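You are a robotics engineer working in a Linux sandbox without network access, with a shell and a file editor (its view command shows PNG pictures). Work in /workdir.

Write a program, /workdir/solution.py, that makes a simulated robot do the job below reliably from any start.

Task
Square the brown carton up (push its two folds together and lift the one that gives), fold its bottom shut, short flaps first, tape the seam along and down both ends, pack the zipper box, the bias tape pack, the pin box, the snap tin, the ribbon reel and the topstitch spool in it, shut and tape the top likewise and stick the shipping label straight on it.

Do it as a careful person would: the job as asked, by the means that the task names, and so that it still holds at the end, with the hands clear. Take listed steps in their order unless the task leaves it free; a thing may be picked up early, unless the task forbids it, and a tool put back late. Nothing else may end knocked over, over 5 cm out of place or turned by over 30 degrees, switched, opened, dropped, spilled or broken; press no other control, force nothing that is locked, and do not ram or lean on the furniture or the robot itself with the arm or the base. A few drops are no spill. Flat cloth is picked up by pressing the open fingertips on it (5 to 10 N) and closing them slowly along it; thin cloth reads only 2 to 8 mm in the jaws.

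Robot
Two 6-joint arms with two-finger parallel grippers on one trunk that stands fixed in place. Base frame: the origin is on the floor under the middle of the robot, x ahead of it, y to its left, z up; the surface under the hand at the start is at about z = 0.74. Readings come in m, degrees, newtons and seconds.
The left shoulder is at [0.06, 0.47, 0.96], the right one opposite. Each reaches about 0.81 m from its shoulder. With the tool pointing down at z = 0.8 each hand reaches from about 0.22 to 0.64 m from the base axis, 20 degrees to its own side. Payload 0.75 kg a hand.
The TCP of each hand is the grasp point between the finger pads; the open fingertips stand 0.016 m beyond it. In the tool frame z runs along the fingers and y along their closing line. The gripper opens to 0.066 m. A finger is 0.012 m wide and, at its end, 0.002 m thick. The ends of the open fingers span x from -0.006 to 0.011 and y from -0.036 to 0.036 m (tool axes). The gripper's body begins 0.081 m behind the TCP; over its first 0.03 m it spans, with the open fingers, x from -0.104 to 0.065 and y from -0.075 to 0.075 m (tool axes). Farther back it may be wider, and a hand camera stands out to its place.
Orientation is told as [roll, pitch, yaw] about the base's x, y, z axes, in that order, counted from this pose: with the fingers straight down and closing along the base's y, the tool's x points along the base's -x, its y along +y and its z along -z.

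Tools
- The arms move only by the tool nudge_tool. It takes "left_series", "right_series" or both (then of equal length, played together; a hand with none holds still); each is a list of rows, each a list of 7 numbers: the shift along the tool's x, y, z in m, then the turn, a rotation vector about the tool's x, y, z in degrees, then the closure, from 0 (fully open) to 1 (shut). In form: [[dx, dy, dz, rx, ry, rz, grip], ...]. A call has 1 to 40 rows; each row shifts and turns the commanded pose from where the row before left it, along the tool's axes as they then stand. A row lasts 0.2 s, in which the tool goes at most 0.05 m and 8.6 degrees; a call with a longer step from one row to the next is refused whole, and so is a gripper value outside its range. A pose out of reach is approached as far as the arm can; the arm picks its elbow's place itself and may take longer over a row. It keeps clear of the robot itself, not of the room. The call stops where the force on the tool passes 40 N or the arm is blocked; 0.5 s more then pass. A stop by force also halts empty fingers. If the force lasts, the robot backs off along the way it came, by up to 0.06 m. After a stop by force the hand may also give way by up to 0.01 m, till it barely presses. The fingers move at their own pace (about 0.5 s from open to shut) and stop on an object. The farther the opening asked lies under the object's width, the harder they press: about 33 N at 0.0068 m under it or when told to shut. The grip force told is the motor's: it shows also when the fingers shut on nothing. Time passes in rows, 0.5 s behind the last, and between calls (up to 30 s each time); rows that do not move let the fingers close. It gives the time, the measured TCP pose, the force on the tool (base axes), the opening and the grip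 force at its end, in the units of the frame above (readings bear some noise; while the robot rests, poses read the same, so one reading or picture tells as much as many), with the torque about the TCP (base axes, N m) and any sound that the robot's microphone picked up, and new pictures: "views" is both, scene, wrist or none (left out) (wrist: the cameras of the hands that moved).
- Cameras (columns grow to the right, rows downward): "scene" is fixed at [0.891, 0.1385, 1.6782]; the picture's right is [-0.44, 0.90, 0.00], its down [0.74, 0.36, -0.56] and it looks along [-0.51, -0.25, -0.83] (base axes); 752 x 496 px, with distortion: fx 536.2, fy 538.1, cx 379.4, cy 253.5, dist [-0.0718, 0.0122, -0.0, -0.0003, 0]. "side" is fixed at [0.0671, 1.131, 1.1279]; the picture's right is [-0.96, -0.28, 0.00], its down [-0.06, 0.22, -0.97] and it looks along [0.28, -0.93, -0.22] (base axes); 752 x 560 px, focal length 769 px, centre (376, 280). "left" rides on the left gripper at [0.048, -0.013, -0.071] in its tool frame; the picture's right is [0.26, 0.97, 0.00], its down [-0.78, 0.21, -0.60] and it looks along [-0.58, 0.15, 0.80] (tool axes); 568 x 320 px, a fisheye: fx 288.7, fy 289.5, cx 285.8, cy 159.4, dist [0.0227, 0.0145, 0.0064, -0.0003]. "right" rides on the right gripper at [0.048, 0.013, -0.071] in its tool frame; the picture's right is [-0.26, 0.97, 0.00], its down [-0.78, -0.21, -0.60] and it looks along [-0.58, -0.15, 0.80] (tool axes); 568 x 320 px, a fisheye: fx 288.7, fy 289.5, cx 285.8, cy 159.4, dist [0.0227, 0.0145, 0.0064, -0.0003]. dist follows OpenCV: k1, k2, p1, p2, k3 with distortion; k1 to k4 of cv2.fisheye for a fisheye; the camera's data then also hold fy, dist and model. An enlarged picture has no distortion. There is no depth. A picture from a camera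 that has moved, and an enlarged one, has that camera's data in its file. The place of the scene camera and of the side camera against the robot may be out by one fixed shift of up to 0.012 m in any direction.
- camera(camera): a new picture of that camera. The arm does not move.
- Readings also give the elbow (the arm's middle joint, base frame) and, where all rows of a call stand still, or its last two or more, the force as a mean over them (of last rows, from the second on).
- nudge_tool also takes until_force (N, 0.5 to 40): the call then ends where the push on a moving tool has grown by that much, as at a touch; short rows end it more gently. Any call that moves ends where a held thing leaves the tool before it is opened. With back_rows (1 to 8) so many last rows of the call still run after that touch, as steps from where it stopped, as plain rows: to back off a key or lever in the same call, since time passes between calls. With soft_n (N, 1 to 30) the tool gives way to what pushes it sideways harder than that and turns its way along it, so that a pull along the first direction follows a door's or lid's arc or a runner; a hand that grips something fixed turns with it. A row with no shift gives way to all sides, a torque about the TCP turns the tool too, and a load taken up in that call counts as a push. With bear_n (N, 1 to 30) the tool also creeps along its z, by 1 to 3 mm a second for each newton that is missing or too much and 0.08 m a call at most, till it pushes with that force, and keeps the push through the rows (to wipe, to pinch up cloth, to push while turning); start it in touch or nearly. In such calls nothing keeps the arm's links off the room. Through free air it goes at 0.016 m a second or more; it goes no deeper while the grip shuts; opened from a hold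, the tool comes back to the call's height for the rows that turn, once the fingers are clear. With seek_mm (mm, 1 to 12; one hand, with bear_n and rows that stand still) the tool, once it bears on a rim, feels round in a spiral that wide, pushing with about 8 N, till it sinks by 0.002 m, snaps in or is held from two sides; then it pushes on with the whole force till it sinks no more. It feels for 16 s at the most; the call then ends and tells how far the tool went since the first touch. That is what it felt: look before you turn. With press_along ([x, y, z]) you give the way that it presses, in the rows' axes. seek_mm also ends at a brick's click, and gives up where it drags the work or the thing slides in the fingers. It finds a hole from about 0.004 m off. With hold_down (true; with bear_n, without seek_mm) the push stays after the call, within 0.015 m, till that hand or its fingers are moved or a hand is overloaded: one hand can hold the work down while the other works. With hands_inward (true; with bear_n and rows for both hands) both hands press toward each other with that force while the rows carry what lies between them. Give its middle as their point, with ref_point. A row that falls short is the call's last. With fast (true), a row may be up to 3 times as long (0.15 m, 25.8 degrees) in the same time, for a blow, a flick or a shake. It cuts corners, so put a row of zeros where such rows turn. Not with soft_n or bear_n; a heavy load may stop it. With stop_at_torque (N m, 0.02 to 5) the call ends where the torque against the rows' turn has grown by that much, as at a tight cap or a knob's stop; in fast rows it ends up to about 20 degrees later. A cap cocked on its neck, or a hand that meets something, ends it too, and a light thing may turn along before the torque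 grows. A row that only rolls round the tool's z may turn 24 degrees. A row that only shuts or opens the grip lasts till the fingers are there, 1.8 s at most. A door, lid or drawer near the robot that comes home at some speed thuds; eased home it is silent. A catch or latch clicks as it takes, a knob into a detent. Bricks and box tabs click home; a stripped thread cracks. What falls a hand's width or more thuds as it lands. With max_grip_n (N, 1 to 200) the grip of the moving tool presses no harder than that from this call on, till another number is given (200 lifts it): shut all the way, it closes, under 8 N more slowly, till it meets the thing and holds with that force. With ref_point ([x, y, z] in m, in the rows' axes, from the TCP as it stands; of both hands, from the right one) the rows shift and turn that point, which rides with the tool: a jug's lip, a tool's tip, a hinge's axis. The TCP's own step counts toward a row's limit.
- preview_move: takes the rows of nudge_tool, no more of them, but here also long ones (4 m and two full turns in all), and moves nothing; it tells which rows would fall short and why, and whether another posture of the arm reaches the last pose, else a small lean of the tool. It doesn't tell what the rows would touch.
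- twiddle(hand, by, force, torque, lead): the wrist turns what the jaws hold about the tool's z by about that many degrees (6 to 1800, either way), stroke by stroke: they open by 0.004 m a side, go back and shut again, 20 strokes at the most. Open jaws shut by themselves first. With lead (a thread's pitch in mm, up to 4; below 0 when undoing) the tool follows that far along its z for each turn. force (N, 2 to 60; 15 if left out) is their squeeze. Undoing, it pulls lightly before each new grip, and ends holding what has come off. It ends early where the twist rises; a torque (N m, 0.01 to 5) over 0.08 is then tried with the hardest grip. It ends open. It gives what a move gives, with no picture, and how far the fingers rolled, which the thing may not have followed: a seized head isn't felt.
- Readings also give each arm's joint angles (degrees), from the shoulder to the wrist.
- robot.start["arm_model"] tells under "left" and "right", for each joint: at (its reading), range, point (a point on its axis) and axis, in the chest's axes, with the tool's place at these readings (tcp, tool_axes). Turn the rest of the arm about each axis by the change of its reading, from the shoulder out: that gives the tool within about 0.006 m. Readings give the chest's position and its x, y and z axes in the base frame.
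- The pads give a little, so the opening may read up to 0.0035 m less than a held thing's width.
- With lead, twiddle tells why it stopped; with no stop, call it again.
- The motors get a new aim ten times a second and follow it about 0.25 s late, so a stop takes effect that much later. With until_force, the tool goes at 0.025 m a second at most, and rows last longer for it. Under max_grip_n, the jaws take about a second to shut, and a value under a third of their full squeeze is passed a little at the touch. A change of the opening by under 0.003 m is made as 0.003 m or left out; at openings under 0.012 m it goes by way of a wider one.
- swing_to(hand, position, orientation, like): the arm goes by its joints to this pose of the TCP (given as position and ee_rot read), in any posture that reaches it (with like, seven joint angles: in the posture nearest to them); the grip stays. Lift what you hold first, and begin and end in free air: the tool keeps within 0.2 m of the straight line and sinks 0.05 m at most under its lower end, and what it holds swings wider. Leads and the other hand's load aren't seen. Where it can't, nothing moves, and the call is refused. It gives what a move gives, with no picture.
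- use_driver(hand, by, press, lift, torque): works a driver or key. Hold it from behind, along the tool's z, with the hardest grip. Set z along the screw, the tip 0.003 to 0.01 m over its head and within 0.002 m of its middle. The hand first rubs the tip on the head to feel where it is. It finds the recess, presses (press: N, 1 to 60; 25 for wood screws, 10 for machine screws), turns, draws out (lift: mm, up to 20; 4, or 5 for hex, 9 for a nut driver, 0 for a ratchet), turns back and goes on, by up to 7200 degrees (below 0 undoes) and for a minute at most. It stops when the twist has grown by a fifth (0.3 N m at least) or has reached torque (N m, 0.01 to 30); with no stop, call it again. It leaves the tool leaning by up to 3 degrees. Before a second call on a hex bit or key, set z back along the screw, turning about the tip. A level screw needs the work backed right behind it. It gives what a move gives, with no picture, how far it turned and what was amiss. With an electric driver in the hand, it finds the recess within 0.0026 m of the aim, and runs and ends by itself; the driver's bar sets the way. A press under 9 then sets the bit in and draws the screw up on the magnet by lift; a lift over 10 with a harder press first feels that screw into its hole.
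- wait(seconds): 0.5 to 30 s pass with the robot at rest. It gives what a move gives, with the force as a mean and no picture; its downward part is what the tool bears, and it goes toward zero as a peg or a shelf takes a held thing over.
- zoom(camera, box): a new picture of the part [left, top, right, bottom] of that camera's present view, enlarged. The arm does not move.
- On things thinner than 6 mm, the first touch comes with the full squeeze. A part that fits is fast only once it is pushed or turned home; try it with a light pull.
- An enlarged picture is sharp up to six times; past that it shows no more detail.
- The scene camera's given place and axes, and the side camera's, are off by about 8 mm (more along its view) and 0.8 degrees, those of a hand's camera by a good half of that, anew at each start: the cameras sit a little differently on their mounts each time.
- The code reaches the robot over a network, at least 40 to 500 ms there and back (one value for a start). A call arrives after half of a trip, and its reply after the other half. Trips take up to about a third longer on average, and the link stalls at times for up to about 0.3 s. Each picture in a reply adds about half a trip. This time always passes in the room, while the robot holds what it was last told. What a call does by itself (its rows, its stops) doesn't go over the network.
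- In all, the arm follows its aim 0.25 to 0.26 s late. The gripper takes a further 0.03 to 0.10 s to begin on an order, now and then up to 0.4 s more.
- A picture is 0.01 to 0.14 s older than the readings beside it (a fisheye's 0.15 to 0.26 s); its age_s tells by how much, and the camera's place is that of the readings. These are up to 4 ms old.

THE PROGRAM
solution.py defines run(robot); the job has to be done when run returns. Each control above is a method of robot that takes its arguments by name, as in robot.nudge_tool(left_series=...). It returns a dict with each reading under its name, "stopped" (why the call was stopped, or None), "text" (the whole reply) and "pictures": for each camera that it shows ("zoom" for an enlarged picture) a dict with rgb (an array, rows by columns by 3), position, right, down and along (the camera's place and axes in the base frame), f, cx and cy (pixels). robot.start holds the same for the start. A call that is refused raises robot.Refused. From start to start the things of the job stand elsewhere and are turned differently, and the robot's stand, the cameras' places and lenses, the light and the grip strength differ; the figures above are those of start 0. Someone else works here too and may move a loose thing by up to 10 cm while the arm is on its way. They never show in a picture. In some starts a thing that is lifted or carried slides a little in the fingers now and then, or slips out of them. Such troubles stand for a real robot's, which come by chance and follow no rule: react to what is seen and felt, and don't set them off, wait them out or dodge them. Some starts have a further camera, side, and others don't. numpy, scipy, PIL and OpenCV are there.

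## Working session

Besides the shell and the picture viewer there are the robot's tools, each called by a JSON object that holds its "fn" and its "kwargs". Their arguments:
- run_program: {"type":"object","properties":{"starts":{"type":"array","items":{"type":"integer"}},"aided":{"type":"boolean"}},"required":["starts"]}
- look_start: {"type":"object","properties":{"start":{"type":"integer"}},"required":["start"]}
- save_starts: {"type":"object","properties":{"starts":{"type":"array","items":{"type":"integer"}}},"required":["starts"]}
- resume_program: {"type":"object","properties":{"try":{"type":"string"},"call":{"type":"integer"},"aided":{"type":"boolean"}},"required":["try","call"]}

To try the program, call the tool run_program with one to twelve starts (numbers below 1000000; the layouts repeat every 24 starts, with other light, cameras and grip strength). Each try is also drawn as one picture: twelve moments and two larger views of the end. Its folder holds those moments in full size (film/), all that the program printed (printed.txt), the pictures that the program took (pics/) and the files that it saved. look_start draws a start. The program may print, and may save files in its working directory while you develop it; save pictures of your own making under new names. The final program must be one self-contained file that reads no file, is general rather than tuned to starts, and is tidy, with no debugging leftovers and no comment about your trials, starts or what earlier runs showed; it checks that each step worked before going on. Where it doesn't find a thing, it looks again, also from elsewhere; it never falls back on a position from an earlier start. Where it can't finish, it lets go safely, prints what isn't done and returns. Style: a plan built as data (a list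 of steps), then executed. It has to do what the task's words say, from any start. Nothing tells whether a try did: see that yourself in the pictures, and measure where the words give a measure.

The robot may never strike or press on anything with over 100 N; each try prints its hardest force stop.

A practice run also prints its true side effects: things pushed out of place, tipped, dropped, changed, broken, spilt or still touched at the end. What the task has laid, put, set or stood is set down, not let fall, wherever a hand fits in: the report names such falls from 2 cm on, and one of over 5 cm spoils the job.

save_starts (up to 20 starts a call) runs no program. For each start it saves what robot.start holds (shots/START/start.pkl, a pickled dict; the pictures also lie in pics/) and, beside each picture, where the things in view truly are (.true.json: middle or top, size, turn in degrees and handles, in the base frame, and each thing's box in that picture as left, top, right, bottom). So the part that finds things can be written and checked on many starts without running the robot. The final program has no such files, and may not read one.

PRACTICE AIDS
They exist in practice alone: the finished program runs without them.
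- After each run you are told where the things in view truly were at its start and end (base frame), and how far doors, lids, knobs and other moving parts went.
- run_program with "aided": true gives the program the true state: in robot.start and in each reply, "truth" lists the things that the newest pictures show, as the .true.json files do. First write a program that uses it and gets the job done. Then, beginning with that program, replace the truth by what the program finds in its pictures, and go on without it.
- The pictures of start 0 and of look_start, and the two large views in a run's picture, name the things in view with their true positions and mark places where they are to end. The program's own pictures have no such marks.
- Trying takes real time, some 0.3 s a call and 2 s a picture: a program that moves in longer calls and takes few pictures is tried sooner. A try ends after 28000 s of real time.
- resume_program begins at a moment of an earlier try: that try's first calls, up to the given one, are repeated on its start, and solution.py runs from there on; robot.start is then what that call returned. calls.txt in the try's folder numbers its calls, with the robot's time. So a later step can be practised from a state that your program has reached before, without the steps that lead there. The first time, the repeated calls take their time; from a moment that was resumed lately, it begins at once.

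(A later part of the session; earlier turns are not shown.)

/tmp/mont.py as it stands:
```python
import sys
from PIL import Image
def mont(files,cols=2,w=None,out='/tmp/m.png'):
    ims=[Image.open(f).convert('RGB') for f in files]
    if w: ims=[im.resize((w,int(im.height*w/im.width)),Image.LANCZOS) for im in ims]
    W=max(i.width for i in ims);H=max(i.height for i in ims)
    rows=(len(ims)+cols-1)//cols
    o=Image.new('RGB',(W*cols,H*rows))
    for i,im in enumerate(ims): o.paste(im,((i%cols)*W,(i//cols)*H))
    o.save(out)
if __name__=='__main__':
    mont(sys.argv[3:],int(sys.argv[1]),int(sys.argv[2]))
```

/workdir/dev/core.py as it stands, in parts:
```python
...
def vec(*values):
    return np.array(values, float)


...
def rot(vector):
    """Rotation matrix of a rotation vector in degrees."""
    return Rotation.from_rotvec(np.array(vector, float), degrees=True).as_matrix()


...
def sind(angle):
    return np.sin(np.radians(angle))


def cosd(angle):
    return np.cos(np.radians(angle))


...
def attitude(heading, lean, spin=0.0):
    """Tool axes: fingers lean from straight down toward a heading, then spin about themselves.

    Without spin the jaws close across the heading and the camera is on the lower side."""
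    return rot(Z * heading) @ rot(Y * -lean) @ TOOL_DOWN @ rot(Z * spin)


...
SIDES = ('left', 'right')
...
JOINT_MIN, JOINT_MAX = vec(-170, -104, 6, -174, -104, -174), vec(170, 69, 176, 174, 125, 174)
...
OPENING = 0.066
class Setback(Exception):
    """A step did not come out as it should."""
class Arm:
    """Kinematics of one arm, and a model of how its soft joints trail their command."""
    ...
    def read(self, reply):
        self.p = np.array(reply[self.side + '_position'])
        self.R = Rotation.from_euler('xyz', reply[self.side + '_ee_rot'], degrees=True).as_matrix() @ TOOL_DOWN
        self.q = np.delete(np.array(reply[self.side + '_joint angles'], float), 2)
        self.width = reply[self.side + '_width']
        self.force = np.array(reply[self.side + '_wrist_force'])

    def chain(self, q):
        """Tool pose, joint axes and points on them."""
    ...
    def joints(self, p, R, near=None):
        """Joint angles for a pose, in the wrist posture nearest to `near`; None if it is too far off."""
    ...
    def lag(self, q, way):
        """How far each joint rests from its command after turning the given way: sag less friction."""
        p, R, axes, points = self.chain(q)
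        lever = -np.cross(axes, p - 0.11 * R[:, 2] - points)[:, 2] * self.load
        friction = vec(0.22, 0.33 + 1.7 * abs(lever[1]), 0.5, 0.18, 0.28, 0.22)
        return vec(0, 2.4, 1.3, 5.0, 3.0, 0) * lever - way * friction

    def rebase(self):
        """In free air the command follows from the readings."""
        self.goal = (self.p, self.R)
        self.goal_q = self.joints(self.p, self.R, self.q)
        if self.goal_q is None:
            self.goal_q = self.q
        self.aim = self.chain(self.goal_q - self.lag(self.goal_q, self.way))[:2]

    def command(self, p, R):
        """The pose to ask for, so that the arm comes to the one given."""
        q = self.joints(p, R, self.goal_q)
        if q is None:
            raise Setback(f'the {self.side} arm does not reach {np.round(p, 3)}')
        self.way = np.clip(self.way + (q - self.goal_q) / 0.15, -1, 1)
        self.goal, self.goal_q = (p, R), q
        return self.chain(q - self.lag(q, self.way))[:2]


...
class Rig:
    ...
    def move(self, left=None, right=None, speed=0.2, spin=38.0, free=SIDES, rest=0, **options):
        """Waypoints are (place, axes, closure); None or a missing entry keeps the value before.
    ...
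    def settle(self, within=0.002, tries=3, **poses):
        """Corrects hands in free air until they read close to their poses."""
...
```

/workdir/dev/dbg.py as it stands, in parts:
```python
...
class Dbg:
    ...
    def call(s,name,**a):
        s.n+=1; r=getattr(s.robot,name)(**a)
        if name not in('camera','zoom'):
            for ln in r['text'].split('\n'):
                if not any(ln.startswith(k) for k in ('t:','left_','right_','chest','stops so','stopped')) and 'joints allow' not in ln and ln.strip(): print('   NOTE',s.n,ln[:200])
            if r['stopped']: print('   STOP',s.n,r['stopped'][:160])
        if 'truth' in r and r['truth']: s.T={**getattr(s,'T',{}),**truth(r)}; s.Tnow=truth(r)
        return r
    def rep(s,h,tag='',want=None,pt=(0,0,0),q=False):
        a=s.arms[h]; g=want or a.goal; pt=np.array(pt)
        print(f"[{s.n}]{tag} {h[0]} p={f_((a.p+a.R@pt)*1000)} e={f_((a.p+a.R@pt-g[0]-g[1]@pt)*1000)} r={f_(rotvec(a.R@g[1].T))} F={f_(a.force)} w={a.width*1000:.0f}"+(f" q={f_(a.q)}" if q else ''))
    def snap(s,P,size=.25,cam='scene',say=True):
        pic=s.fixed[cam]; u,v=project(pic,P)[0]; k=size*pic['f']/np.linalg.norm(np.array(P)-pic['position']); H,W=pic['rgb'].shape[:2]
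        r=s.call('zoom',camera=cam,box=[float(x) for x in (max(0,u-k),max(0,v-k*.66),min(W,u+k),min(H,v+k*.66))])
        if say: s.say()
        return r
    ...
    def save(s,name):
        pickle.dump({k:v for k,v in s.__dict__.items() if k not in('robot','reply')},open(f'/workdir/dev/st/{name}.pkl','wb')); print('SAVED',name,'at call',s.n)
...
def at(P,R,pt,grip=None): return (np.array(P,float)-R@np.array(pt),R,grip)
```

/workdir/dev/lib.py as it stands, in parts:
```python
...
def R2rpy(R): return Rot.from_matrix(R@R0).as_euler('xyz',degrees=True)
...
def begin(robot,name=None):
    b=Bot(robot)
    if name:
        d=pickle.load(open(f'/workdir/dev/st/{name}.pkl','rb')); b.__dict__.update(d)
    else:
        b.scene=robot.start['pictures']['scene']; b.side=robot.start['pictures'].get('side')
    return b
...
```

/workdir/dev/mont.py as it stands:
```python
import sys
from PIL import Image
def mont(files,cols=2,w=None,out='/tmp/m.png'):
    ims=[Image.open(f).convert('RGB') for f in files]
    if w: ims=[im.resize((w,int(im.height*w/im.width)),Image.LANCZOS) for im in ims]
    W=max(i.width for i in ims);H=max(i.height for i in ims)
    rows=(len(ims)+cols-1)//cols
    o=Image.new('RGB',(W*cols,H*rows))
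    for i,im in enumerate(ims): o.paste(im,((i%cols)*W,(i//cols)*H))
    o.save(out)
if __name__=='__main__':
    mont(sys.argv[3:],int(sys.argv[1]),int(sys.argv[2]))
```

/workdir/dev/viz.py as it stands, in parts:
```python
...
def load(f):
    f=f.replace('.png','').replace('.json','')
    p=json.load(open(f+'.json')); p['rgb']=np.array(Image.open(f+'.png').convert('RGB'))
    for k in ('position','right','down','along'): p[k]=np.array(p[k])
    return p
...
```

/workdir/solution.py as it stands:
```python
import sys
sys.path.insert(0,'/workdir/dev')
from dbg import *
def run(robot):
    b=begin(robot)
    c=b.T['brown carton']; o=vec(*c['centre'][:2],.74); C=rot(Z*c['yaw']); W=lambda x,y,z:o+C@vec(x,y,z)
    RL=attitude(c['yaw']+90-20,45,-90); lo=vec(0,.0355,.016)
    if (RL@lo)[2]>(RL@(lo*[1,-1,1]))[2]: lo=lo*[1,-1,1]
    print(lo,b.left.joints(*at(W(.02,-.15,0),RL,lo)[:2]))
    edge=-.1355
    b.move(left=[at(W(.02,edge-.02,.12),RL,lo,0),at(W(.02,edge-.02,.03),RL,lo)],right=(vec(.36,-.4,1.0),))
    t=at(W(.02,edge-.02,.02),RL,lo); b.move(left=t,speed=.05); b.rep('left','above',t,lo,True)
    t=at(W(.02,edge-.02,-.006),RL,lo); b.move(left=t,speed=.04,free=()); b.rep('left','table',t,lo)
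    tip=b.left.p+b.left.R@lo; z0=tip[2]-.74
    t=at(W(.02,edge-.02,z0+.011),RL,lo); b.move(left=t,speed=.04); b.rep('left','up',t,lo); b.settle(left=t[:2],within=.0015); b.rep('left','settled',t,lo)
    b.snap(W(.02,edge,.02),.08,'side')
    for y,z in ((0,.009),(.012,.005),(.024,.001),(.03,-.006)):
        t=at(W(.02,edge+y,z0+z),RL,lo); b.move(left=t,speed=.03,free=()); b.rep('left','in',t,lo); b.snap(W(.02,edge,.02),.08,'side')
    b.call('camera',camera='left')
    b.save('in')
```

```bash
cd /workdir; python3 - <<'E'
s=open('dev/core.py').read()
s=s.replace("""        if q is None:
            raise Setback(f'the {self.side} arm does not reach {np.round(p, 3)}')
""","""        if q is None or (q < JOINT_MIN).any() or (q > JOINT_MAX).any():
            raise Setback(f'the {self.side} arm does not reach {np.round(p, 3)}, joints {q}')
""")
open('dev/core.py','w').write(s)
E
cat > dev/dry.py <<'E'
"""dry run: python3 dev/dry.py START  (ideal arms, no contacts but a crude table)"""
import sys,json,pickle,importlib.util,os
sys.path.insert(0,'/workdir/dev')
from core import *
import lib,dbg
class Fake:
    class Refused(Exception): pass
    def __init__(s,k):
        s.start=pickle.load(open(f'/workdir/shots/{k}/start.pkl','rb')); T={}
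        for c in ('left','right','side','scene'):
            f=f'/workdir/shots/{k}/pics/000_{c}.true.json'
            if os.path.exists(f): T.update({t['name']:t for t in json.load(open(f))['things']})
        s.start['truth']=list(T.values()); s.A={h:Arm(h) for h in SIDES}; s.t=0; s.minq5=99
        for a in s.A.values(): a.read(s.start); a.rebase()
    def adopt(s,b):
        import copy; s.A=copy.deepcopy(b.arms)
    def reply(s):
        r=dict(s.start,text='',stopped=None,t=s.t)
        for h,a in s.A.items():
            r[h+'_position']=a.p; r[h+'_ee_rot']=lib.R2rpy(a.R); r[h+'_joint angles']=np.insert(a.q,2,0); r[h+'_width']=max(.02*(a.grip>.9),.066*(1-a.grip))
        return r
    def nudge_tool(s,**k):
        for h,a in s.A.items():
            for row in k.get(h+'_series',[]):
                assert np.linalg.norm(row[:3])<=.05 and np.linalg.norm(row[3:6])<=8.6
                a.aim=(a.aim[0]+a.aim[1]@row[:3],a.aim[1]@rot(row[3:6])); a.grip=row[6]
                qc=a.joints(*a.aim,a.q)
                if qc is None: continue
                lo=qc+a.lag(a.q,np.ones(6)); hi=qc+a.lag(a.q,-np.ones(6)); q=np.clip(a.q,lo,hi)
                if np.abs(q-a.q).max()>22: print('   DRY: fast joints',h,np.round(a.q),np.round(q))
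                a.q=q; a.p,a.R=a.chain(q)[:2]
        s.t+=.2*max(len(k.get(h+'_series',[])) for h in SIDES)+.7
        return s.reply()
    def wait(s,seconds): s.t+=seconds; return s.reply()
    def camera(s,camera): return dict(pictures=s.start['pictures'],truth=s.start['truth'])
    def zoom(s,camera,box): return dict(pictures={'zoom':s.start['pictures'][camera]},truth=s.start['truth'])
if __name__=='__main__':
    f=Fake(int(sys.argv[1])); dbg.Dbg.save=lambda s,n:None; dbg.Dbg.say=lambda s:None
    ob=dbg.begin
    def begin(robot,name=None,**k):
        if name: st=robot.start; robot.start={}; b=ob(robot,name,**k); robot.start=st; robot.adopt(b); return b
        return ob(robot,name,**k)
    dbg.begin=begin
    if len(sys.argv)<3: dbg.Dbg.rep=lambda *a,**k:None
    os.chdir('/tmp'); sp=importlib.util.spec_from_file_location('sol','/workdir/solution.py'); m=importlib.util.module_from_spec(sp); sp.loader.exec_module(m); m.run(f); print('dry ok, t=%.0f'%f.t)
E
sed -i 's/45,-90)/45,90)/' solution.py; python3 dev/dry.py 23 v
```

```text
[ 0.    -0.035  0.016] [ 73.652  53.619  71.412 -59.279  41.49    5.432]
[2]above l p=321,-74,759 e=0,1,-1 r=0,0,0 F=0,0,0 w=66 q=74,51,73,-58,43,4
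[3]table l p=322,-76,735 e=0,-1,1 r=0,0,0 F=0,0,0 w=66
[4]up l p=322,-76,747 e=0,-1,1 r=0,0,0 F=0,0,0 w=66
[4]settled l p=322,-76,747 e=0,-1,1 r=0,0,0 F=0,0,0 w=66
[6]in l p=342,-75,744 e=0,0,0 r=0,0,0 F=0,0,0 w=66
[8]in l p=354,-75,740 e=0,0,0 r=0,0,0 F=0,0,0 w=66
[10]in l p=366,-75,736 e=0,0,0 r=0,0,0 F=0,0,0 w=66
[12]in l p=371,-75,729 e=0,0,0 r=0,0,0 F=0,0,0 w=66
dry ok, t=13
```

{"fn": "run_program", "kwargs": {"starts": [23], "aided": true}}

```text
start 23: the program ran to its end; ended at 16 s after 14 calls; force stops 0; side effects: parcel front bottom is still touched; picture: runs/021_start23/film.png
truly, at the start (base frame, m): brown carton middle [0.477, -0.055, 0.742], turned -90.0 degrees; zipper box middle [0.337, 0.163, 0.754], turned -59.0 degrees; brown carton inside top [0.432, -0.055, 0.828], turned -90.0 degrees; bias tape pack middle [0.474, 0.132, 0.751], turned 70.0 degrees; pin box middle [0.558, 0.334, 0.752], turned 9.0 degrees; snap tin middle [0.445, 0.342, 0.755], turned 91.0 degrees; ribbon reel middle [0.467, 0.267, 0.754], turned 104.0 degrees; topstitch spool middle [0.377, 0.316, 0.768], turned 40.0 degrees; shipping label middle [0.672, 0.21, 0.815], turned -90.0 degrees; brown carton left bottom flap middle [0.387, -0.02, 0.749], turned to 0.0 degrees (shut 90.0, open 0.0); brown carton front bottom flap middle [0.383, -0.055, 0.742], turned to 0.0 degrees (shut 90.0, open 0.0); brown carton back bottom flap middle [0.383, -0.225, 0.752], turned to 0.0 degrees (shut 90.0, open 0.0); brown carton left wall middle [0.477, -0.02, 0.749], turned to 2.0 degrees (shut 90.0, open 0.0); brown carton right bottom flap middle [0.387, -0.26, 0.745], turned to -0.0 degrees (shut 90.0, open 0.0); brown carton back wall middle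 [0.477, -0.225, 0.752], turned to 178.0 degrees (shut 90.0, open 0.0); brown carton right wall middle [0.477, -0.26, 0.745], turned to 2.0 degrees (shut 90.0, open 0.0)
truly, at the end (base frame, m): brown carton middle [0.51, -0.066, 0.742], turned -95.0 degrees; zipper box middle [0.337, 0.163, 0.754], turned -59.0 degrees; brown carton inside top [0.466, -0.062, 0.829], turned -95.0 degrees; bias tape pack middle [0.474, 0.132, 0.751], turned 70.0 degrees; pin box middle [0.558, 0.334, 0.752], turned 9.0 degrees; snap tin middle [0.445, 0.342, 0.755], turned 91.0 degrees; ribbon reel middle [0.467, 0.267, 0.754], turned 104.0 degrees; topstitch spool middle [0.377, 0.316, 0.768], turned 40.0 degrees; shipping label middle [0.672, 0.21, 0.815], turned -90.0 degrees; brown carton front bottom flap middle [0.417, -0.057, 0.742], turned to -0.0 degrees (shut 90.0, open 0.0); brown carton left bottom flap middle [0.424, -0.023, 0.748], turned to 0.2 degrees (shut 90.0, open 0.0); brown carton left wall middle [0.513, -0.031, 0.749], turned to 2.0 degrees (shut 90.0, open 0.0); brown carton back bottom flap middle [0.402, -0.227, 0.752], turned to 0.0 degrees (shut 90.0, open 0.0); brown carton right bottom flap middle [0.403, -0.262, 0.745], turned to -0.0 degrees (shut 90.0, open 0.0); brown carton back wall middle [0.495, -0.235, 0.752], turned to 178.0 degrees (shut 90.0, open 0.0); brown carton right wall middle [0.492, -0.27, 0.745], turned to 2.0 degrees (shut 90.0, open 0.0)
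truly, parts that move: brown carton left bottom flap turns from 90 (shut) to 0 (open) degrees: 0 at the start, 0 to 0.3 on the way, 0.2 at the end; brown carton front bottom flap turns from 90 (shut) to 0 (open) degrees: 0 at the start, 0 to 0 on the way, -0 at the end; brown carton back bottom flap turns from 90 (shut) to 0 (open) degrees: 0 at the start, 0 to 0 on the way, 0 at the end; brown carton left wall turns from 90 (shut) to 0 (open) degrees: 2 at the start, 2 to 2 on the way, 2 at the end; brown carton right bottom flap turns from 90 (shut) to 0 (open) degrees: -0 at the start, -0 to -0 on the way, -0 at the end; brown carton back wall turns from 90 (shut) to 0 (open) degrees: 178 at the start, 178 to 178 on the way, 178 at the end; brown carton right wall turns from 90 (shut) to 0 (open) degrees: 2 at the start, 2 to 2 on the way, 2 at the end
[ 0.    -0.035  0.016] [ 73.652  53.619  71.412 -59.279  41.49    5.432]
[2]above l p=322,-76,761 e=1,-1,1 r=0,0,0 F=-1,4,1 w=66 q=74,51,72,-58,43,4
[3]table l p=322,-77,738 e=1,-2,4 r=0,0,0 F=-3,6,6 w=66
[4]up l p=321,-75,749 e=0,0,0 r=0,1,0 F=1,-5,-3 w=66
[4]settled l p=321,-75,749 e=0,0,0 r=0,1,0 F=1,-5,-3 w=66
   [5] T carton(477,-55,742 yaw -90.0 tilt 0)  bb=0 fb=0 lb=0 lw=2 rb=0 rw=2
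[6]in l p=342,-75,746 e=0,0,0 r=0,0,0 F=-2,4,1 w=66
   [7] T carton(482,-55,742 yaw -92.0 tilt 0)  bb=0 fb=0 lb=0 lw=2 rb=0 rw=2
[8]in l p=354,-75,743 e=0,0,0 r=0,0,0 F=-2,5,2 w=66
   [9] T carton(492,-57,742 yaw -94.0 tilt 0)  bb=0 fb=0 lb=0 lw=2 rb=0 rw=2
[10]in l p=365,-77,742 e=0,-2,3 r=-1,0,0 F=-3,4,3 w=66
   [11] T carton(503,-61,742 yaw -95.0 tilt 0)  bb=0 fb=0 lb=0 lw=2 rb=0 rw=2
[12]in l p=371,-80,741 e=0,-5,9 r=-1,-1,-1 F=-4,6,8 w=66
   [13] T carton(510,-65,742 yaw -95.0 tilt 0)  bb=0 fb=0 lb=0 lw=2 rb=0 rw=2
SAVED in at call 14
```

```bash
cd /workdir; cat > solution.py <<'E'
import sys
sys.path.insert(0,'/workdir/dev')
from dbg import *
def run(robot):
    b=begin(robot,'in')
    c=b.T['brown carton']; o=vec(*c['centre'][:2],.74); C=rot(Z*c['yaw']); W=lambda x,y,z:o+C@vec(x,y,z)
    RR=attitude(c['yaw']+180,45,-90); lo=vec(0,.0355,.016)
    y=-.035
    b.move(right=[at(W(.305,y,.12),RR,lo,0),at(W(.305,y,.02),RR,lo)],free=('right',)); b.rep('right','above',None,lo,True)
    b.move(right=at(W(.305,y,-.008),RR,lo),speed=.04,free=()); b.rep('right','table',None,lo)
    z0=(b.right.p+b.right.R@lo)[2]-.74
    b.move(right=at(W(.277,y,z0),RR,lo),speed=.04,free=()); b.rep('right','under',None,lo); b.snap(W(.1,0,.05),.25)
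    for a in (8,16,25,35,50,65,80,92,100):
        b.move(right=at(W(.12+.157*cosd(a),y,z0+.157*sind(a)),RR,lo),speed=.06,free=()); b.rep('right','arc%d'%a,None,lo); b.rep('left',pt=(0,-.0355,.016)); b.snap(W(.1,0,.05),.25)
        if a==25: b.save('a25')
    b.save('a100')
    b.move(right=at(W(.2,y,.17),RR,lo),speed=.06); b.snap(W(.1,0,.05),.25)
    b.call('wait',seconds=5); b.snap(W(.1,0,.05),.25)
    b.save('up')
E
python3 dev/dry.py 23
```

```text
Traceback (most recent call last):
  File "/workdir/dev/dry.py", line 45, in <module>
    os.chdir('/tmp'); sp=importlib.util.spec_from_file_location('sol','/workdir/solution.py'); m=importlib.util.module_from_spec(sp); sp.loader.exec_module(m); m.run(f); print('dry ok, t=%.0f'%f.t)
                                                                                                                                                                ~~~~~^^^
  File "/workdir/solution.py", line 9, in run
    b.move(right=[at(W(.305,y,.12),RR,lo,0),at(W(.305,y,.02),RR,lo)],free=('right',)); b.rep('right','above',None,lo,True)
    ~~~~~~^^^^^^^^^^^^^^^^^^^^^^^^^^^^^^^^^^^^^^^^^^^^^^^^^^^^^^^^^^^^^^^^^^^^^^^^^^^
  File "/workdir/dev/core.py", line 177, in move
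    self.add_rows(rows, {side: self.arms[side].command(*between(starts[side], ends[side], step / count))
                               ~~~~~~~~~~~~~~~~~~~~~~~^^^^^^^^^^^^^^^^^^^^^^^^^^^^^^^^^^^^^^^^^^^^^^^^^^
  File "/workdir/dev/core.py", line 126, in command
    raise Setback(f'the {self.side} arm does not reach {np.round(p, 3)}, joints {q}')
core.Setback: the right arm does not reach [ 0.431 -0.363  0.917], joints [  -2.556    4.216  124.742   55.803   48.192 -176.202]
```

{"fn": "resume_program", "kwargs": {"try": "021_start23", "call": 14, "aided": true}}

```text
start 23: the program crashed; ended at 16 s after 0 calls; force stops 0; side effects: parcel front bottom is still touched; picture: runs/022_start23/film.png
truly, at the start (base frame, m): brown carton middle [0.477, -0.055, 0.742], turned -90.0 degrees; zipper box middle [0.337, 0.163, 0.754], turned -59.0 degrees; brown carton inside top [0.432, -0.055, 0.828], turned -90.0 degrees; bias tape pack middle [0.474, 0.132, 0.751], turned 70.0 degrees; pin box middle [0.558, 0.334, 0.752], turned 9.0 degrees; snap tin middle [0.445, 0.342, 0.755], turned 91.0 degrees; ribbon reel middle [0.467, 0.267, 0.754], turned 104.0 degrees; topstitch spool middle [0.377, 0.316, 0.768], turned 40.0 degrees; shipping label middle [0.672, 0.21, 0.815], turned -90.0 degrees; brown carton left bottom flap middle [0.387, -0.02, 0.749], turned to 0.0 degrees (shut 90.0, open 0.0); brown carton front bottom flap middle [0.383, -0.055, 0.742], turned to 0.0 degrees (shut 90.0, open 0.0); brown carton back bottom flap middle [0.383, -0.225, 0.752], turned to 0.0 degrees (shut 90.0, open 0.0); brown carton left wall middle [0.477, -0.02, 0.749], turned to 2.0 degrees (shut 90.0, open 0.0); brown carton right bottom flap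 middle [0.387, -0.26, 0.745], turned to -0.0 degrees (shut 90.0, open 0.0); brown carton back wall middle [0.477, -0.225, 0.752], turned to 178.0 degrees (shut 90.0, open 0.0); brown carton right wall middle [0.477, -0.26, 0.745], turned to 2.0 degrees (shut 90.0, open 0.0)
truly, at the end (base frame, m): brown carton middle [0.51, -0.066, 0.742], turned -95.0 degrees; zipper box middle [0.337, 0.163, 0.754], turned -59.0 degrees; brown carton inside top [0.466, -0.062, 0.829], turned -95.0 degrees; bias tape pack middle [0.474, 0.132, 0.751], turned 70.0 degrees; pin box middle [0.558, 0.334, 0.752], turned 9.0 degrees; snap tin middle [0.445, 0.342, 0.755], turned 91.0 degrees; ribbon reel middle [0.467, 0.267, 0.754], turned 104.0 degrees; topstitch spool middle [0.377, 0.316, 0.768], turned 40.0 degrees; shipping label middle [0.672, 0.21, 0.815], turned -90.0 degrees; brown carton front bottom flap middle [0.417, -0.057, 0.742], turned to -0.0 degrees (shut 90.0, open 0.0); brown carton left bottom flap middle [0.424, -0.023, 0.748], turned to 0.2 degrees (shut 90.0, open 0.0); brown carton left wall middle [0.513, -0.031, 0.749], turned to 2.0 degrees (shut 90.0, open 0.0); brown carton back bottom flap middle [0.402, -0.227, 0.752], turned to 0.0 degrees (shut 90.0, open 0.0); brown carton right bottom flap middle [0.403, -0.262, 0.745], turned to -0.0 degrees (shut 90.0, open 0.0); brown carton back wall middle [0.495, -0.235, 0.752], turned to 178.0 degrees (shut 90.0, open 0.0); brown carton right wall middle [0.492, -0.27, 0.745], turned to 2.0 degrees (shut 90.0, open 0.0)
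truly, parts that move: brown carton left bottom flap turns from 90 (shut) to 0 (open) degrees: 0 at the start, 0 to 0.3 on the way, 0.2 at the end; brown carton front bottom flap turns from 90 (shut) to 0 (open) degrees: 0 at the start, 0 to 0 on the way, -0 at the end; brown carton back bottom flap turns from 90 (shut) to 0 (open) degrees: 0 at the start, 0 to 0 on the way, 0 at the end; brown carton left wall turns from 90 (shut) to 0 (open) degrees: 2 at the start, 2 to 2 on the way, 2 at the end; brown carton right bottom flap turns from 90 (shut) to 0 (open) degrees: -0 at the start, -0 to -0 on the way, -0 at the end; brown carton back wall turns from 90 (shut) to 0 (open) degrees: 178 at the start, 178 to 178 on the way, 178 at the end; brown carton right wall turns from 90 (shut) to 0 (open) degrees: 2 at the start, 2 to 2 on the way, 2 at the end
Traceback (most recent call last):
  File "solution.py", line 9, in run
    b.move(right=[at(W(.305,y,.12),RR,lo,0),at(W(.305,y,.02),RR,lo)],free=('right',)); b.rep('right','above',None,lo,True)
    ~~~~~~^^^^^^^^^^^^^^^^^^^^^^^^^^^^^^^^^^^^^^^^^^^^^^^^^^^^^^^^^^^^^^^^^^^^^^^^^^^
  File "/workdir/dev/core.py", line 177, in move
    self.add_rows(rows, {side: self.arms[side].command(*between(starts[side], ends[side], step / count))
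                               ~~~~~~~~~~~~~~~~~~~~~~~^^^^^^^^^^^^^^^^^^^^^^^^^^^^^^^^^^^^^^^^^^^^^^^^^^
  File "/workdir/dev/core.py", line 126, in command
    raise Setback(f'the {self.side} arm does not reach {np.round(p, 3)}, joints {q}')
core.Setback: the right arm does not reach [ 0.431 -0.363  0.917], joints [  -2.556    4.216  124.742   55.803   48.192 -176.202]
```

```bash
cd /workdir; sed -i 's/45,-90); lo=vec(0,.0355/45,90); lo=vec(0,-.0355/' solution.py; python3 dev/dry.py 23 2>&1 | tail -3
```

```text
dry ok, t=25
```

{"fn": "resume_program", "kwargs": {"try": "021_start23", "call": 14, "aided": true}}

```text
start 23: the program ran to its end; ended at 51 s after 26 calls; force stops 1, the hardest at 44 N; side effects: parcel right bottom is still touched; parcel front bottom is still touched; picture: runs/023_start23/film.png
truly, at the start (base frame, m): brown carton middle [0.477, -0.055, 0.742], turned -90.0 degrees; zipper box middle [0.337, 0.163, 0.754], turned -59.0 degrees; brown carton inside top [0.432, -0.055, 0.828], turned -90.0 degrees; bias tape pack middle [0.474, 0.132, 0.751], turned 70.0 degrees; pin box middle [0.558, 0.334, 0.752], turned 9.0 degrees; snap tin middle [0.445, 0.342, 0.755], turned 91.0 degrees; ribbon reel middle [0.467, 0.267, 0.754], turned 104.0 degrees; topstitch spool middle [0.377, 0.316, 0.768], turned 40.0 degrees; shipping label middle [0.672, 0.21, 0.815], turned -90.0 degrees; brown carton left bottom flap middle [0.387, -0.02, 0.749], turned to 0.0 degrees (shut 90.0, open 0.0); brown carton front bottom flap middle [0.383, -0.055, 0.742], turned to 0.0 degrees (shut 90.0, open 0.0); brown carton back bottom flap middle [0.383, -0.225, 0.752], turned to 0.0 degrees (shut 90.0, open 0.0); brown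 carton left wall middle [0.477, -0.02, 0.749], turned to 2.0 degrees (shut 90.0, open 0.0); brown carton right bottom flap middle [0.387, -0.26, 0.745], turned to -0.0 degrees (shut 90.0, open 0.0); brown carton back wall middle [0.477, -0.225, 0.752], turned to 178.0 degrees (shut 90.0, open 0.0); brown carton right wall middle [0.477, -0.26, 0.745], turned to 2.0 degrees (shut 90.0, open 0.0)
truly, at the end (base frame, m): brown carton middle [0.546, -0.031, 0.794], turned -84.0 degrees; zipper box middle [0.337, 0.163, 0.754], turned -59.0 degrees; brown carton inside top [0.498, 0.002, 0.873], turned -84.0 degrees; bias tape pack middle [0.474, 0.132, 0.751], turned 70.0 degrees; pin box middle [0.558, 0.334, 0.752], turned 9.0 degrees; snap tin middle [0.445, 0.342, 0.755], turned 91.0 degrees; ribbon reel middle [0.467, 0.267, 0.754], turned 104.0 degrees; topstitch spool middle [0.377, 0.316, 0.768], turned 40.0 degrees; shipping label middle [0.672, 0.21, 0.815], turned -90.0 degrees; brown carton front bottom flap middle [0.452, -0.041, 0.794], turned to -1.9 degrees (shut 90.0, open 0.0); brown carton right bottom flap middle [0.475, -0.217, 0.896], turned to 2.0 degrees (shut 90.0, open 0.0); brown carton left bottom flap middle [0.452, -0.001, 0.793], turned to 0.5 degrees (shut 90.0, open 0.0); brown carton back bottom flap middle [0.467, -0.179, 0.894], turned to -1.5 degrees (shut 90.0, open 0.0); brown carton right wall middle [0.565, -0.209, 0.894], turned to 7.9 degrees (shut 90.0, open 0.0); brown carton left wall middle [0.542, 0.008, 0.792], turned to 7.9 degrees (shut 90.0, open 0.0); brown carton back wall middle [0.561, -0.17, 0.892], turned to 172.1 degrees (shut 90.0, open 0.0)
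truly, parts that move: brown carton left bottom flap turns from 90 (shut) to 0 (open) degrees: 0 at the start, 0 to 2.3 on the way, 0.5 at the end; brown carton front bottom flap turns from 90 (shut) to 0 (open) degrees: 0 at the start, -2.6 to 0 on the way, -1.9 at the end; brown carton back bottom flap turns from 90 (shut) to 0 (open) degrees: 0 at the start, -4.1 to 0 on the way, -1.5 at the end; brown carton left wall turns from 90 (shut) to 0 (open) degrees: 2 at the start, 2 to 15.7 on the way, 7.9 at the end; brown carton right bottom flap turns from 90 (shut) to 0 (open) degrees: -0 at the start, -0 to 4.7 on the way, 2 at the end; brown carton back wall turns from 90 (shut) to 0 (open) degrees: 178 at the start, 164.3 to 178 on the way, 172.1 at the end; brown carton right wall turns from 90 (shut) to 0 (open) degrees: 2 at the start, 2 to 15.7 on the way, 7.9 at the end
-6,9 r=-1,-1,-1 F=-2,4,7 w=65
   [20] T carton(512,-64,742 yaw -95.0 tilt 0)  bb=0 fb=0 lb=0 lw=10 rb=0 rw=10
[21]arc16 r p=449,-335,776 e=-3,-2,-7 r=0,1,0 F=3,0,-6 w=66
[21] l p=375,-81,741 e=4,-6,9 r=-1,-1,-1 F=-4,5,10 w=66
   [22] T carton(512,-63,745 yaw -95.0 tilt 1)  bb=0 fb=0 lb=0 lw=15 rb=0 rw=15
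[23]arc25 r p=452,-332,795 e=0,-8,-11 r=-1,0,0 F=3,-5,-10 w=66
[23] l p=378,-81,747 e=6,-6,15 r=-1,-2,-1 F=-6,10,17 w=65
   [24] T carton(514,-60,762 yaw -93.0 tilt 7)  bb=0 fb=0 lb=1 lw=14 rb=0 rw=14
SAVED a25 at call 24
[25]arc35 r p=457,-327,817 e=3,-17,-12 r=-2,0,-1 F=5,-10,-11 w=66
[25] l p=380,-82,754 e=9,-7,22 r=-2,-2,0 F=-10,16,22 w=65
   [26] T carton(515,-56,776 yaw -93.0 tilt 11)  bb=0 fb=-1 lb=1 lw=12 rb=0 rw=12
   STOP 27 stopped in row 4 (left hand): the force on the tool passed its limit at 44 N (the readings are from after the stop); the commanded pose is now the measured one
[27]arc50 r p=465,-323,839 e=0,0,0 r=0,0,0 F=1,-1,-2 w=66
[27] l p=384,-81,762 e=13,-6,31 r=-2,-2,1 F=-2,4,4 w=66
   [28] T carton(518,-52,784 yaw -91.0 tilt 13)  bb=0 fb=-1 lb=2 lw=12 rb=1 rw=12
[29]arc65 r p=483,-306,873 e=24,-57,-9 r=-2,-1,-5 F=6,-24,-9 w=66
[29] l p=392,-79,775 e=21,-4,43 r=-5,-2,5 F=-10,21,16 w=62
   [30] T carton(523,-39,804 yaw -88.0 tilt 20)  bb=0 fb=-1 lb=1 lw=9 rb=1 rw=9
   STOP 31 stopped in row 3 (right hand): the arm was blocked (hand on something outside); the commanded pose is now the measured one
[31]arc80 r p=491,-305,877 e=0,0,0 r=0,0,0 F=1,-1,-1 w=66
[31] l p=395,-77,777 e=24,-2,46 r=-5,-2,5 F=-2,3,1 w=65
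   [32] T carton(527,-40,797 yaw -88.0 tilt 18)  bb=0 fb=-1 lb=2 lw=11 rb=1 rw=11
   STOP 33 stopped in row 9 (right hand): the arm was blocked (hand on something outside); the commanded pose is now the measured one
[33]arc92 r p=510,-294,889 e=0,0,0 r=0,0,0 F=4,-2,-1 w=66
[33] l p=403,-72,783 e=31,3,51 r=-6,-2,8 F=-2,4,2 w=65
   [34] T carton(534,-37,782 yaw -86.0 tilt 17)  bb=0 fb=0 lb=1 lw=13 rb=1 rw=13
   STOP 35 stopped in row 12 (right hand): the arm was blocked (hand on something outside); the commanded pose is now the measured one
[35]arc100 r p=510,-217,904 e=0,0,0 r=0,0,0 F=2,0,0 w=66
[35] l p=421,-63,803 e=49,12,71 r=-8,-2,13 F=-2,4,3 w=64
   [36] T carton(548,-27,796 yaw -82.0 tilt 27)  bb=-3 fb=-2 lb=0 lw=12 rb=4 rw=12
SAVED a100 at call 36
   [38] T carton(546,-31,794 yaw -84.0 tilt 26)  bb=-1 fb=-1 lb=0 lw=7 rb=2 rw=7
   [40] T carton(546,-31,794 yaw -84.0 tilt 26)  bb=-1 fb=-1 lb=0 lw=7 rb=2 rw=7
SAVED up at call 40
```

```bash
cd /workdir; head -9 runs/023_start23/printed.txt; ls runs/023_start23/pics | grep png | head -20 | tr '\n' ' '; cd runs/023_start23/pics; python3 /workdir/dev/mont.py 2 600 $(ls *.png | grep -v 000_ | sed -n '2p;3p;4p;6p')
```

```text
[15]above r p=449,-365,763 e=0,0,0 r=0,0,0 F=-1,0,1 w=66 q=-4,31,114,61,54,-44
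[16]table r p=451,-368,740 e=2,-1,8 r=0,0,-1 F=-14,-4,22 w=64
[17]under r p=455,-344,741 e=4,-5,2 r=0,-1,-1 F=0,-4,-2 w=66
   [18] T carton(512,-63,742 yaw -95.0 tilt 0)  bb=0 fb=0 lb=0 lw=4 rb=0 rw=4
[19]arc8 r p=449,-338,757 e=-2,-1,-5 r=0,0,0 F=4,-1,-5 w=66
[19] l p=375,-81,741 e=3,-6,9 r=-1,-1,-1 F=-2,4,7 w=65
   [20] T carton(512,-64,742 yaw -95.0 tilt 0)  bb=0 fb=0 lb=0 lw=10 rb=0 rw=10
[21]arc16 r p=449,-335,776 e=-3,-2,-7 r=0,1,0 F=3,0,-6 w=66
[21] l p=375,-81,741 e=4,-6,9 r=-1,-1,-1 F=-4,5,10 w=66
018_left.png 023_zoom.png 025_zoom.png 027_zoom.png 029_zoom.png 032_zoom.png 034_zoom.png 037_zoom.png 039_zoom.png 041_zoom.png 044_zoom.png 046_zoom.png 049_zoom.png 
```

View /tmp/m.png

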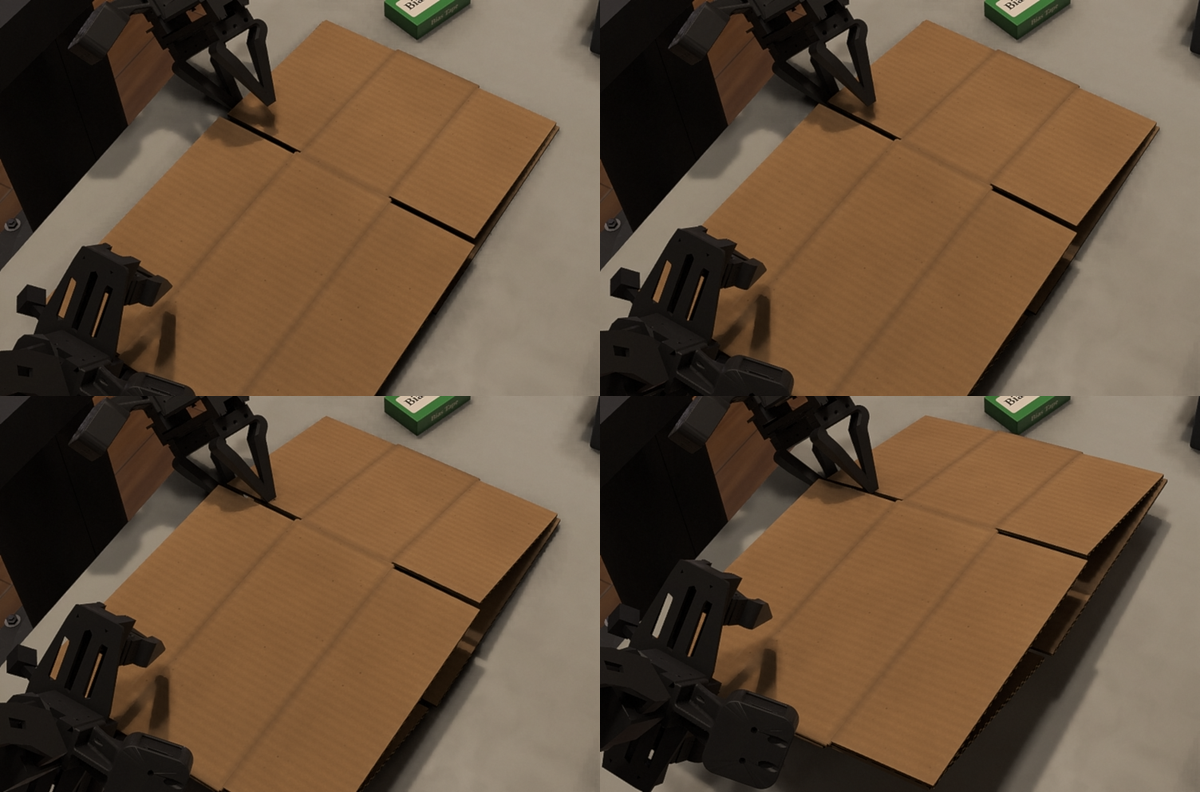

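```bash
cd /workdir
cat > solution.py <<'E'
import sys
sys.path.insert(0,'/workdir/dev')
from dbg import *
def run(robot):
    b=begin(robot)
    def frame():
        c=b.T['brown carton']; o=vec(*c['centre'][:2],.74); C=rot(Z*c['yaw']); return c['yaw'],lambda x,y,z:o+C@vec(x,y,z)
    yaw,W=frame()
    RL=attitude(yaw+90-10,45,90); lt=vec(0,-.002,.016); edge=-.1355
    RR=attitude(yaw+180,45,90); lo=vec(0,-.0355,.016)
    b.move(left=[at(W(.02,edge-.015,.12),RL,lt,1),at(W(.02,edge-.015,.02),RL,lt)],right=at(W(.305,-.035,.12),RR,lo,0))
    b.move(left=at(W(.02,edge-.015,-.006),RL,lt),speed=.04,free=()); b.rep('left','table',None,lt)
    z0=(b.left.p+b.left.R@lt)[2]-.74
    t=at(W(.02,edge-.015,z0+.009),RL,lt); b.move(left=t,speed=.04); b.settle(left=t[:2],within=.0015); b.rep('left','settled',t,lt)
    b.move(left=[at(W(.02,edge+y,z0+z),RL,lt) for y,z in ((.008,.008),(.016,.002),(.019,-.006))],speed=.03,free=()); b.rep('left','in',None,lt); b.snap(W(.1,0,.05),.25)
    yaw,W=frame(); y=-.035
    b.move(right=at(W(.305,y,.015),RR,lo),free=('right',))
    b.move(right=at(W(.305,y,-.004),RR,lo),speed=.04,free=()); b.rep('right','table',None,lo)
    z0=(b.right.p+b.right.R@lo)[2]-.74
    b.move(right=at(W(.277,y,z0),RR,lo),speed=.04,free=())
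    arc=lambda A:[at(W(.12+.157*cosd(a),y,z0+.157*sind(a)),RR,lo) for a in A]
    for A in ((8,16,25),(35,45),(35,25,15,5),(15,25,35,45,55,65),(75,85,92),(80,70,60,50,40)):
        b.move(right=arc(A),speed=.08,free=()); b.rep('right','arc%d'%A[-1],None,lo); b.rep('left',pt=lt); b.snap(W(.1,0,.05),.25)
    b.save('sq')
E
python3 dev/dry.py 23 2>&1 | tail -3
```

```text
dry ok, t=27
```

{"fn": "run_program", "kwargs": {"starts": [23], "aided": true}}

```text
start 23: the program ran to its end; ended at 34 s after 23 calls; force stops 0; side effects: parcel right bottom is still touched; parcel front bottom is still touched; picture: runs/024_start23/film.png
truly, at the start (base frame, m): brown carton middle [0.477, -0.055, 0.742], turned -90.0 degrees; zipper box middle [0.337, 0.163, 0.754], turned -59.0 degrees; brown carton inside top [0.432, -0.055, 0.828], turned -90.0 degrees; bias tape pack middle [0.474, 0.132, 0.751], turned 70.0 degrees; pin box middle [0.558, 0.334, 0.752], turned 9.0 degrees; snap tin middle [0.445, 0.342, 0.755], turned 91.0 degrees; ribbon reel middle [0.467, 0.267, 0.754], turned 104.0 degrees; topstitch spool middle [0.377, 0.316, 0.768], turned 40.0 degrees; shipping label middle [0.672, 0.21, 0.815], turned -90.0 degrees; brown carton left bottom flap middle [0.387, -0.02, 0.749], turned to 0.0 degrees (shut 90.0, open 0.0); brown carton front bottom flap middle [0.383, -0.055, 0.742], turned to 0.0 degrees (shut 90.0, open 0.0); brown carton back bottom flap middle [0.383, -0.225, 0.752], turned to 0.0 degrees (shut 90.0, open 0.0); brown carton left wall middle [0.477, -0.02, 0.749], turned to 2.0 degrees (shut 90.0, open 0.0); brown carton right bottom flap middle [0.387, -0.26, 0.745], turned to -0.0 degrees (shut 90.0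, open 0.0); brown carton back wall middle [0.477, -0.225, 0.752], turned to 178.0 degrees (shut 90.0, open 0.0); brown carton right wall middle [0.477, -0.26, 0.745], turned to 2.0 degrees (shut 90.0, open 0.0)
truly, at the end (base frame, m): brown carton middle [0.5, -0.052, 0.742], turned -91.0 degrees; zipper box middle [0.337, 0.163, 0.754], turned -59.0 degrees; brown carton inside top [0.455, -0.051, 0.828], turned -91.0 degrees; bias tape pack middle [0.474, 0.132, 0.751], turned 70.0 degrees; pin box middle [0.558, 0.334, 0.752], turned 9.0 degrees; snap tin middle [0.445, 0.342, 0.755], turned 91.0 degrees; ribbon reel middle [0.467, 0.267, 0.754], turned 104.0 degrees; topstitch spool middle [0.377, 0.316, 0.768], turned 40.0 degrees; shipping label middle [0.672, 0.21, 0.815], turned -90.0 degrees; brown carton front bottom flap middle [0.406, -0.051, 0.742], turned to -0.0 degrees (shut 90.0, open 0.0); brown carton right bottom flap middle [0.408, -0.238, 0.796], turned to -0.0 degrees (shut 90.0, open 0.0); brown carton right wall middle [0.498, -0.239, 0.796], turned to 39.0 degrees (shut 90.0, open 0.0); brown carton back bottom flap middle [0.405, -0.183, 0.853], turned to 0.0 degrees (shut 90.0, open 0.0); brown carton left bottom flap middle [0.411, 0.005, 0.799], turned to -1.1 degrees (shut 90.0, open 0.0); brown carton back wall middle [0.499, -0.184, 0.853], turned to 141.0 degrees (shut 90.0, open 0.0); brown carton left wall middle [0.501, 0.003, 0.799], turned to 39.0 degrees (shut 90.0, open 0.0)
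truly, parts that move: brown carton left bottom flap turns from 90 (shut) to 0 (open) degrees: 0 at the start, -1.1 to 0 on the way, -1.1 at the end; brown carton front bottom flap turns from 90 (shut) to 0 (open) degrees: 0 at the start, -0.3 to 0 on the way, -0 at the end; brown carton back bottom flap turns from 90 (shut) to 0 (open) degrees: 0 at the start, 0 to 0 on the way, 0 at the end; brown carton left wall turns from 90 (shut) to 0 (open) degrees: 2 at the start, 2 to 39.1 on the way, 39 at the end; brown carton right bottom flap turns from 90 (shut) to 0 (open) degrees: -0 at the start, -0 to -0 on the way, -0 at the end; brown carton back wall turns from 90 (shut) to 0 (open) degrees: 178 at the start, 88.8 to 178 on the way, 141 at the end; brown carton right wall turns from 90 (shut) to 0 (open) degrees: 2 at the start, 2 to 91.2 on the way, 39 at the end; brown carton right top flap turns from 90 (shut) to 0 (open) degrees: -0 at the start, -0 to -0 on the way, -0 at the end
[2]table l p=326,-79,737 e=0,-4,3 r=-1,0,0 F=0,1,1 w=0
[6]settled l p=325,-71,742 e=-1,4,-4 r=0,0,0 F=0,-1,1 w=0
[7]in l p=360,-83,740 e=0,-8,9 r=-1,0,0 F=-3,6,8 w=0
   [8] T carton(497,-61,742 yaw -93.0 tilt 0)  bb=0 fb=0 lb=0 lw=2 rb=0 rw=2
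[10]table r p=446,-364,740 e=0,0,4 r=0,0,0 F=-10,-4,15 w=64
[12]arc25 r p=444,-322,801 e=-4,-1,-5 r=0,1,0 F=1,-1,-4 w=66
[12] l p=364,-83,740 e=4,-8,9 r=-1,0,0 F=-1,2,6 w=0
   [13] T carton(498,-55,742 yaw -92.0 tilt 0)  bb=0 fb=0 lb=-1 lw=24 rb=0 rw=24
[14]arc45 r p=447,-292,846 e=-3,-3,-5 r=0,0,0 F=0,-1,-4 w=66
[14] l p=365,-83,740 e=4,-8,9 r=-1,0,0 F=-2,2,6 w=0
   [15] T carton(499,-54,742 yaw -91.0 tilt 0)  bb=0 fb=0 lb=-1 rb=0 rt=0 rw=42
[16]arc5 r p=443,-336,752 e=-4,0,-1 r=0,0,0 F=-3,0,2 w=66
[16] l p=365,-83,740 e=4,-8,9 r=-1,0,0 F=-2,2,8 w=0
   [17] T carton(499,-54,742 yaw -91.0 tilt 0)  bb=0 fb=0 lb=-1 lw=10 rb=0 rw=10
[18]arc65 r p=451,-248,879 e=-1,-3,-4 r=0,0,0 F=1,-2,-4 w=66
[18] l p=366,-82,740 e=6,-7,9 r=-1,-1,0 F=0,1,7 w=0
   [19] T carton(500,-52,742 yaw -91.0 tilt 0)  bb=0 fb=0 lb=-1 rb=0 rt=0 rw=62
[20]arc92 r p=454,-174,896 e=-2,-1,-1 r=0,0,0 F=-5,-3,0 w=66
[20] l p=366,-82,740 e=6,-7,9 r=-1,-1,0 F=0,2,8 w=0
   [21] T carton(500,-52,742 yaw -91.0 tilt 0)  bb=0 fb=0 lb=-1 rb=0 rt=0 rw=91
[22]arc40 r p=447,-299,839 e=-2,0,-2 r=0,0,0 F=2,0,1 w=66
[22] l p=366,-82,740 e=6,-7,9 r=-1,-1,0 F=-1,3,8 w=0
   [23] T carton(500,-52,742 yaw -91.0 tilt 0)  bb=0 fb=0 lb=-1 lw=39 rb=0 rw=39
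SAVED sq at call 23
```

```bash
cd /workdir; cat > solution.py <<'E'
import sys
sys.path.insert(0,'/workdir/dev')
from dbg import *
def run(robot):
    b=begin(robot,'sq')
    def frame():
        c=b.T['brown carton']; o=vec(*c['centre'][:2],.74); C=rot(Z*c['yaw']); return c['yaw'],lambda x,y,z:o+C@vec(x,y,z)
    yaw,W=frame(); y=-.035; z0=0
    RR=attitude(yaw+180,45,90); lo=vec(0,-.0355,.016)
    def arc(a0,a1,tag=''):
        A=np.linspace(a0,a1,int(abs(a1-a0)/12)+2)[1:]
        b.move(right=[at(W(.12+.157*cosd(a),y,z0+.157*sind(a)),RR,lo) for a in A],speed=.15,free=()); b.rep('right',tag+'arc%d'%a1,None,lo); b.snap(W(.1,0,.05),.25)
    arc(40,3)
    arc(3,92); b.call('wait',seconds=15); arc(92,3,'held ')
    arc(3,120); arc(120,20)
    arc(20,145); arc(145,30); b.call('wait',seconds=10); b.snap(W(.1,0,.05),.25)
    b.save('sq2')
E
python3 dev/dry.py 23 2>&1 | tail -3
```

```text
dry ok, t=53
```

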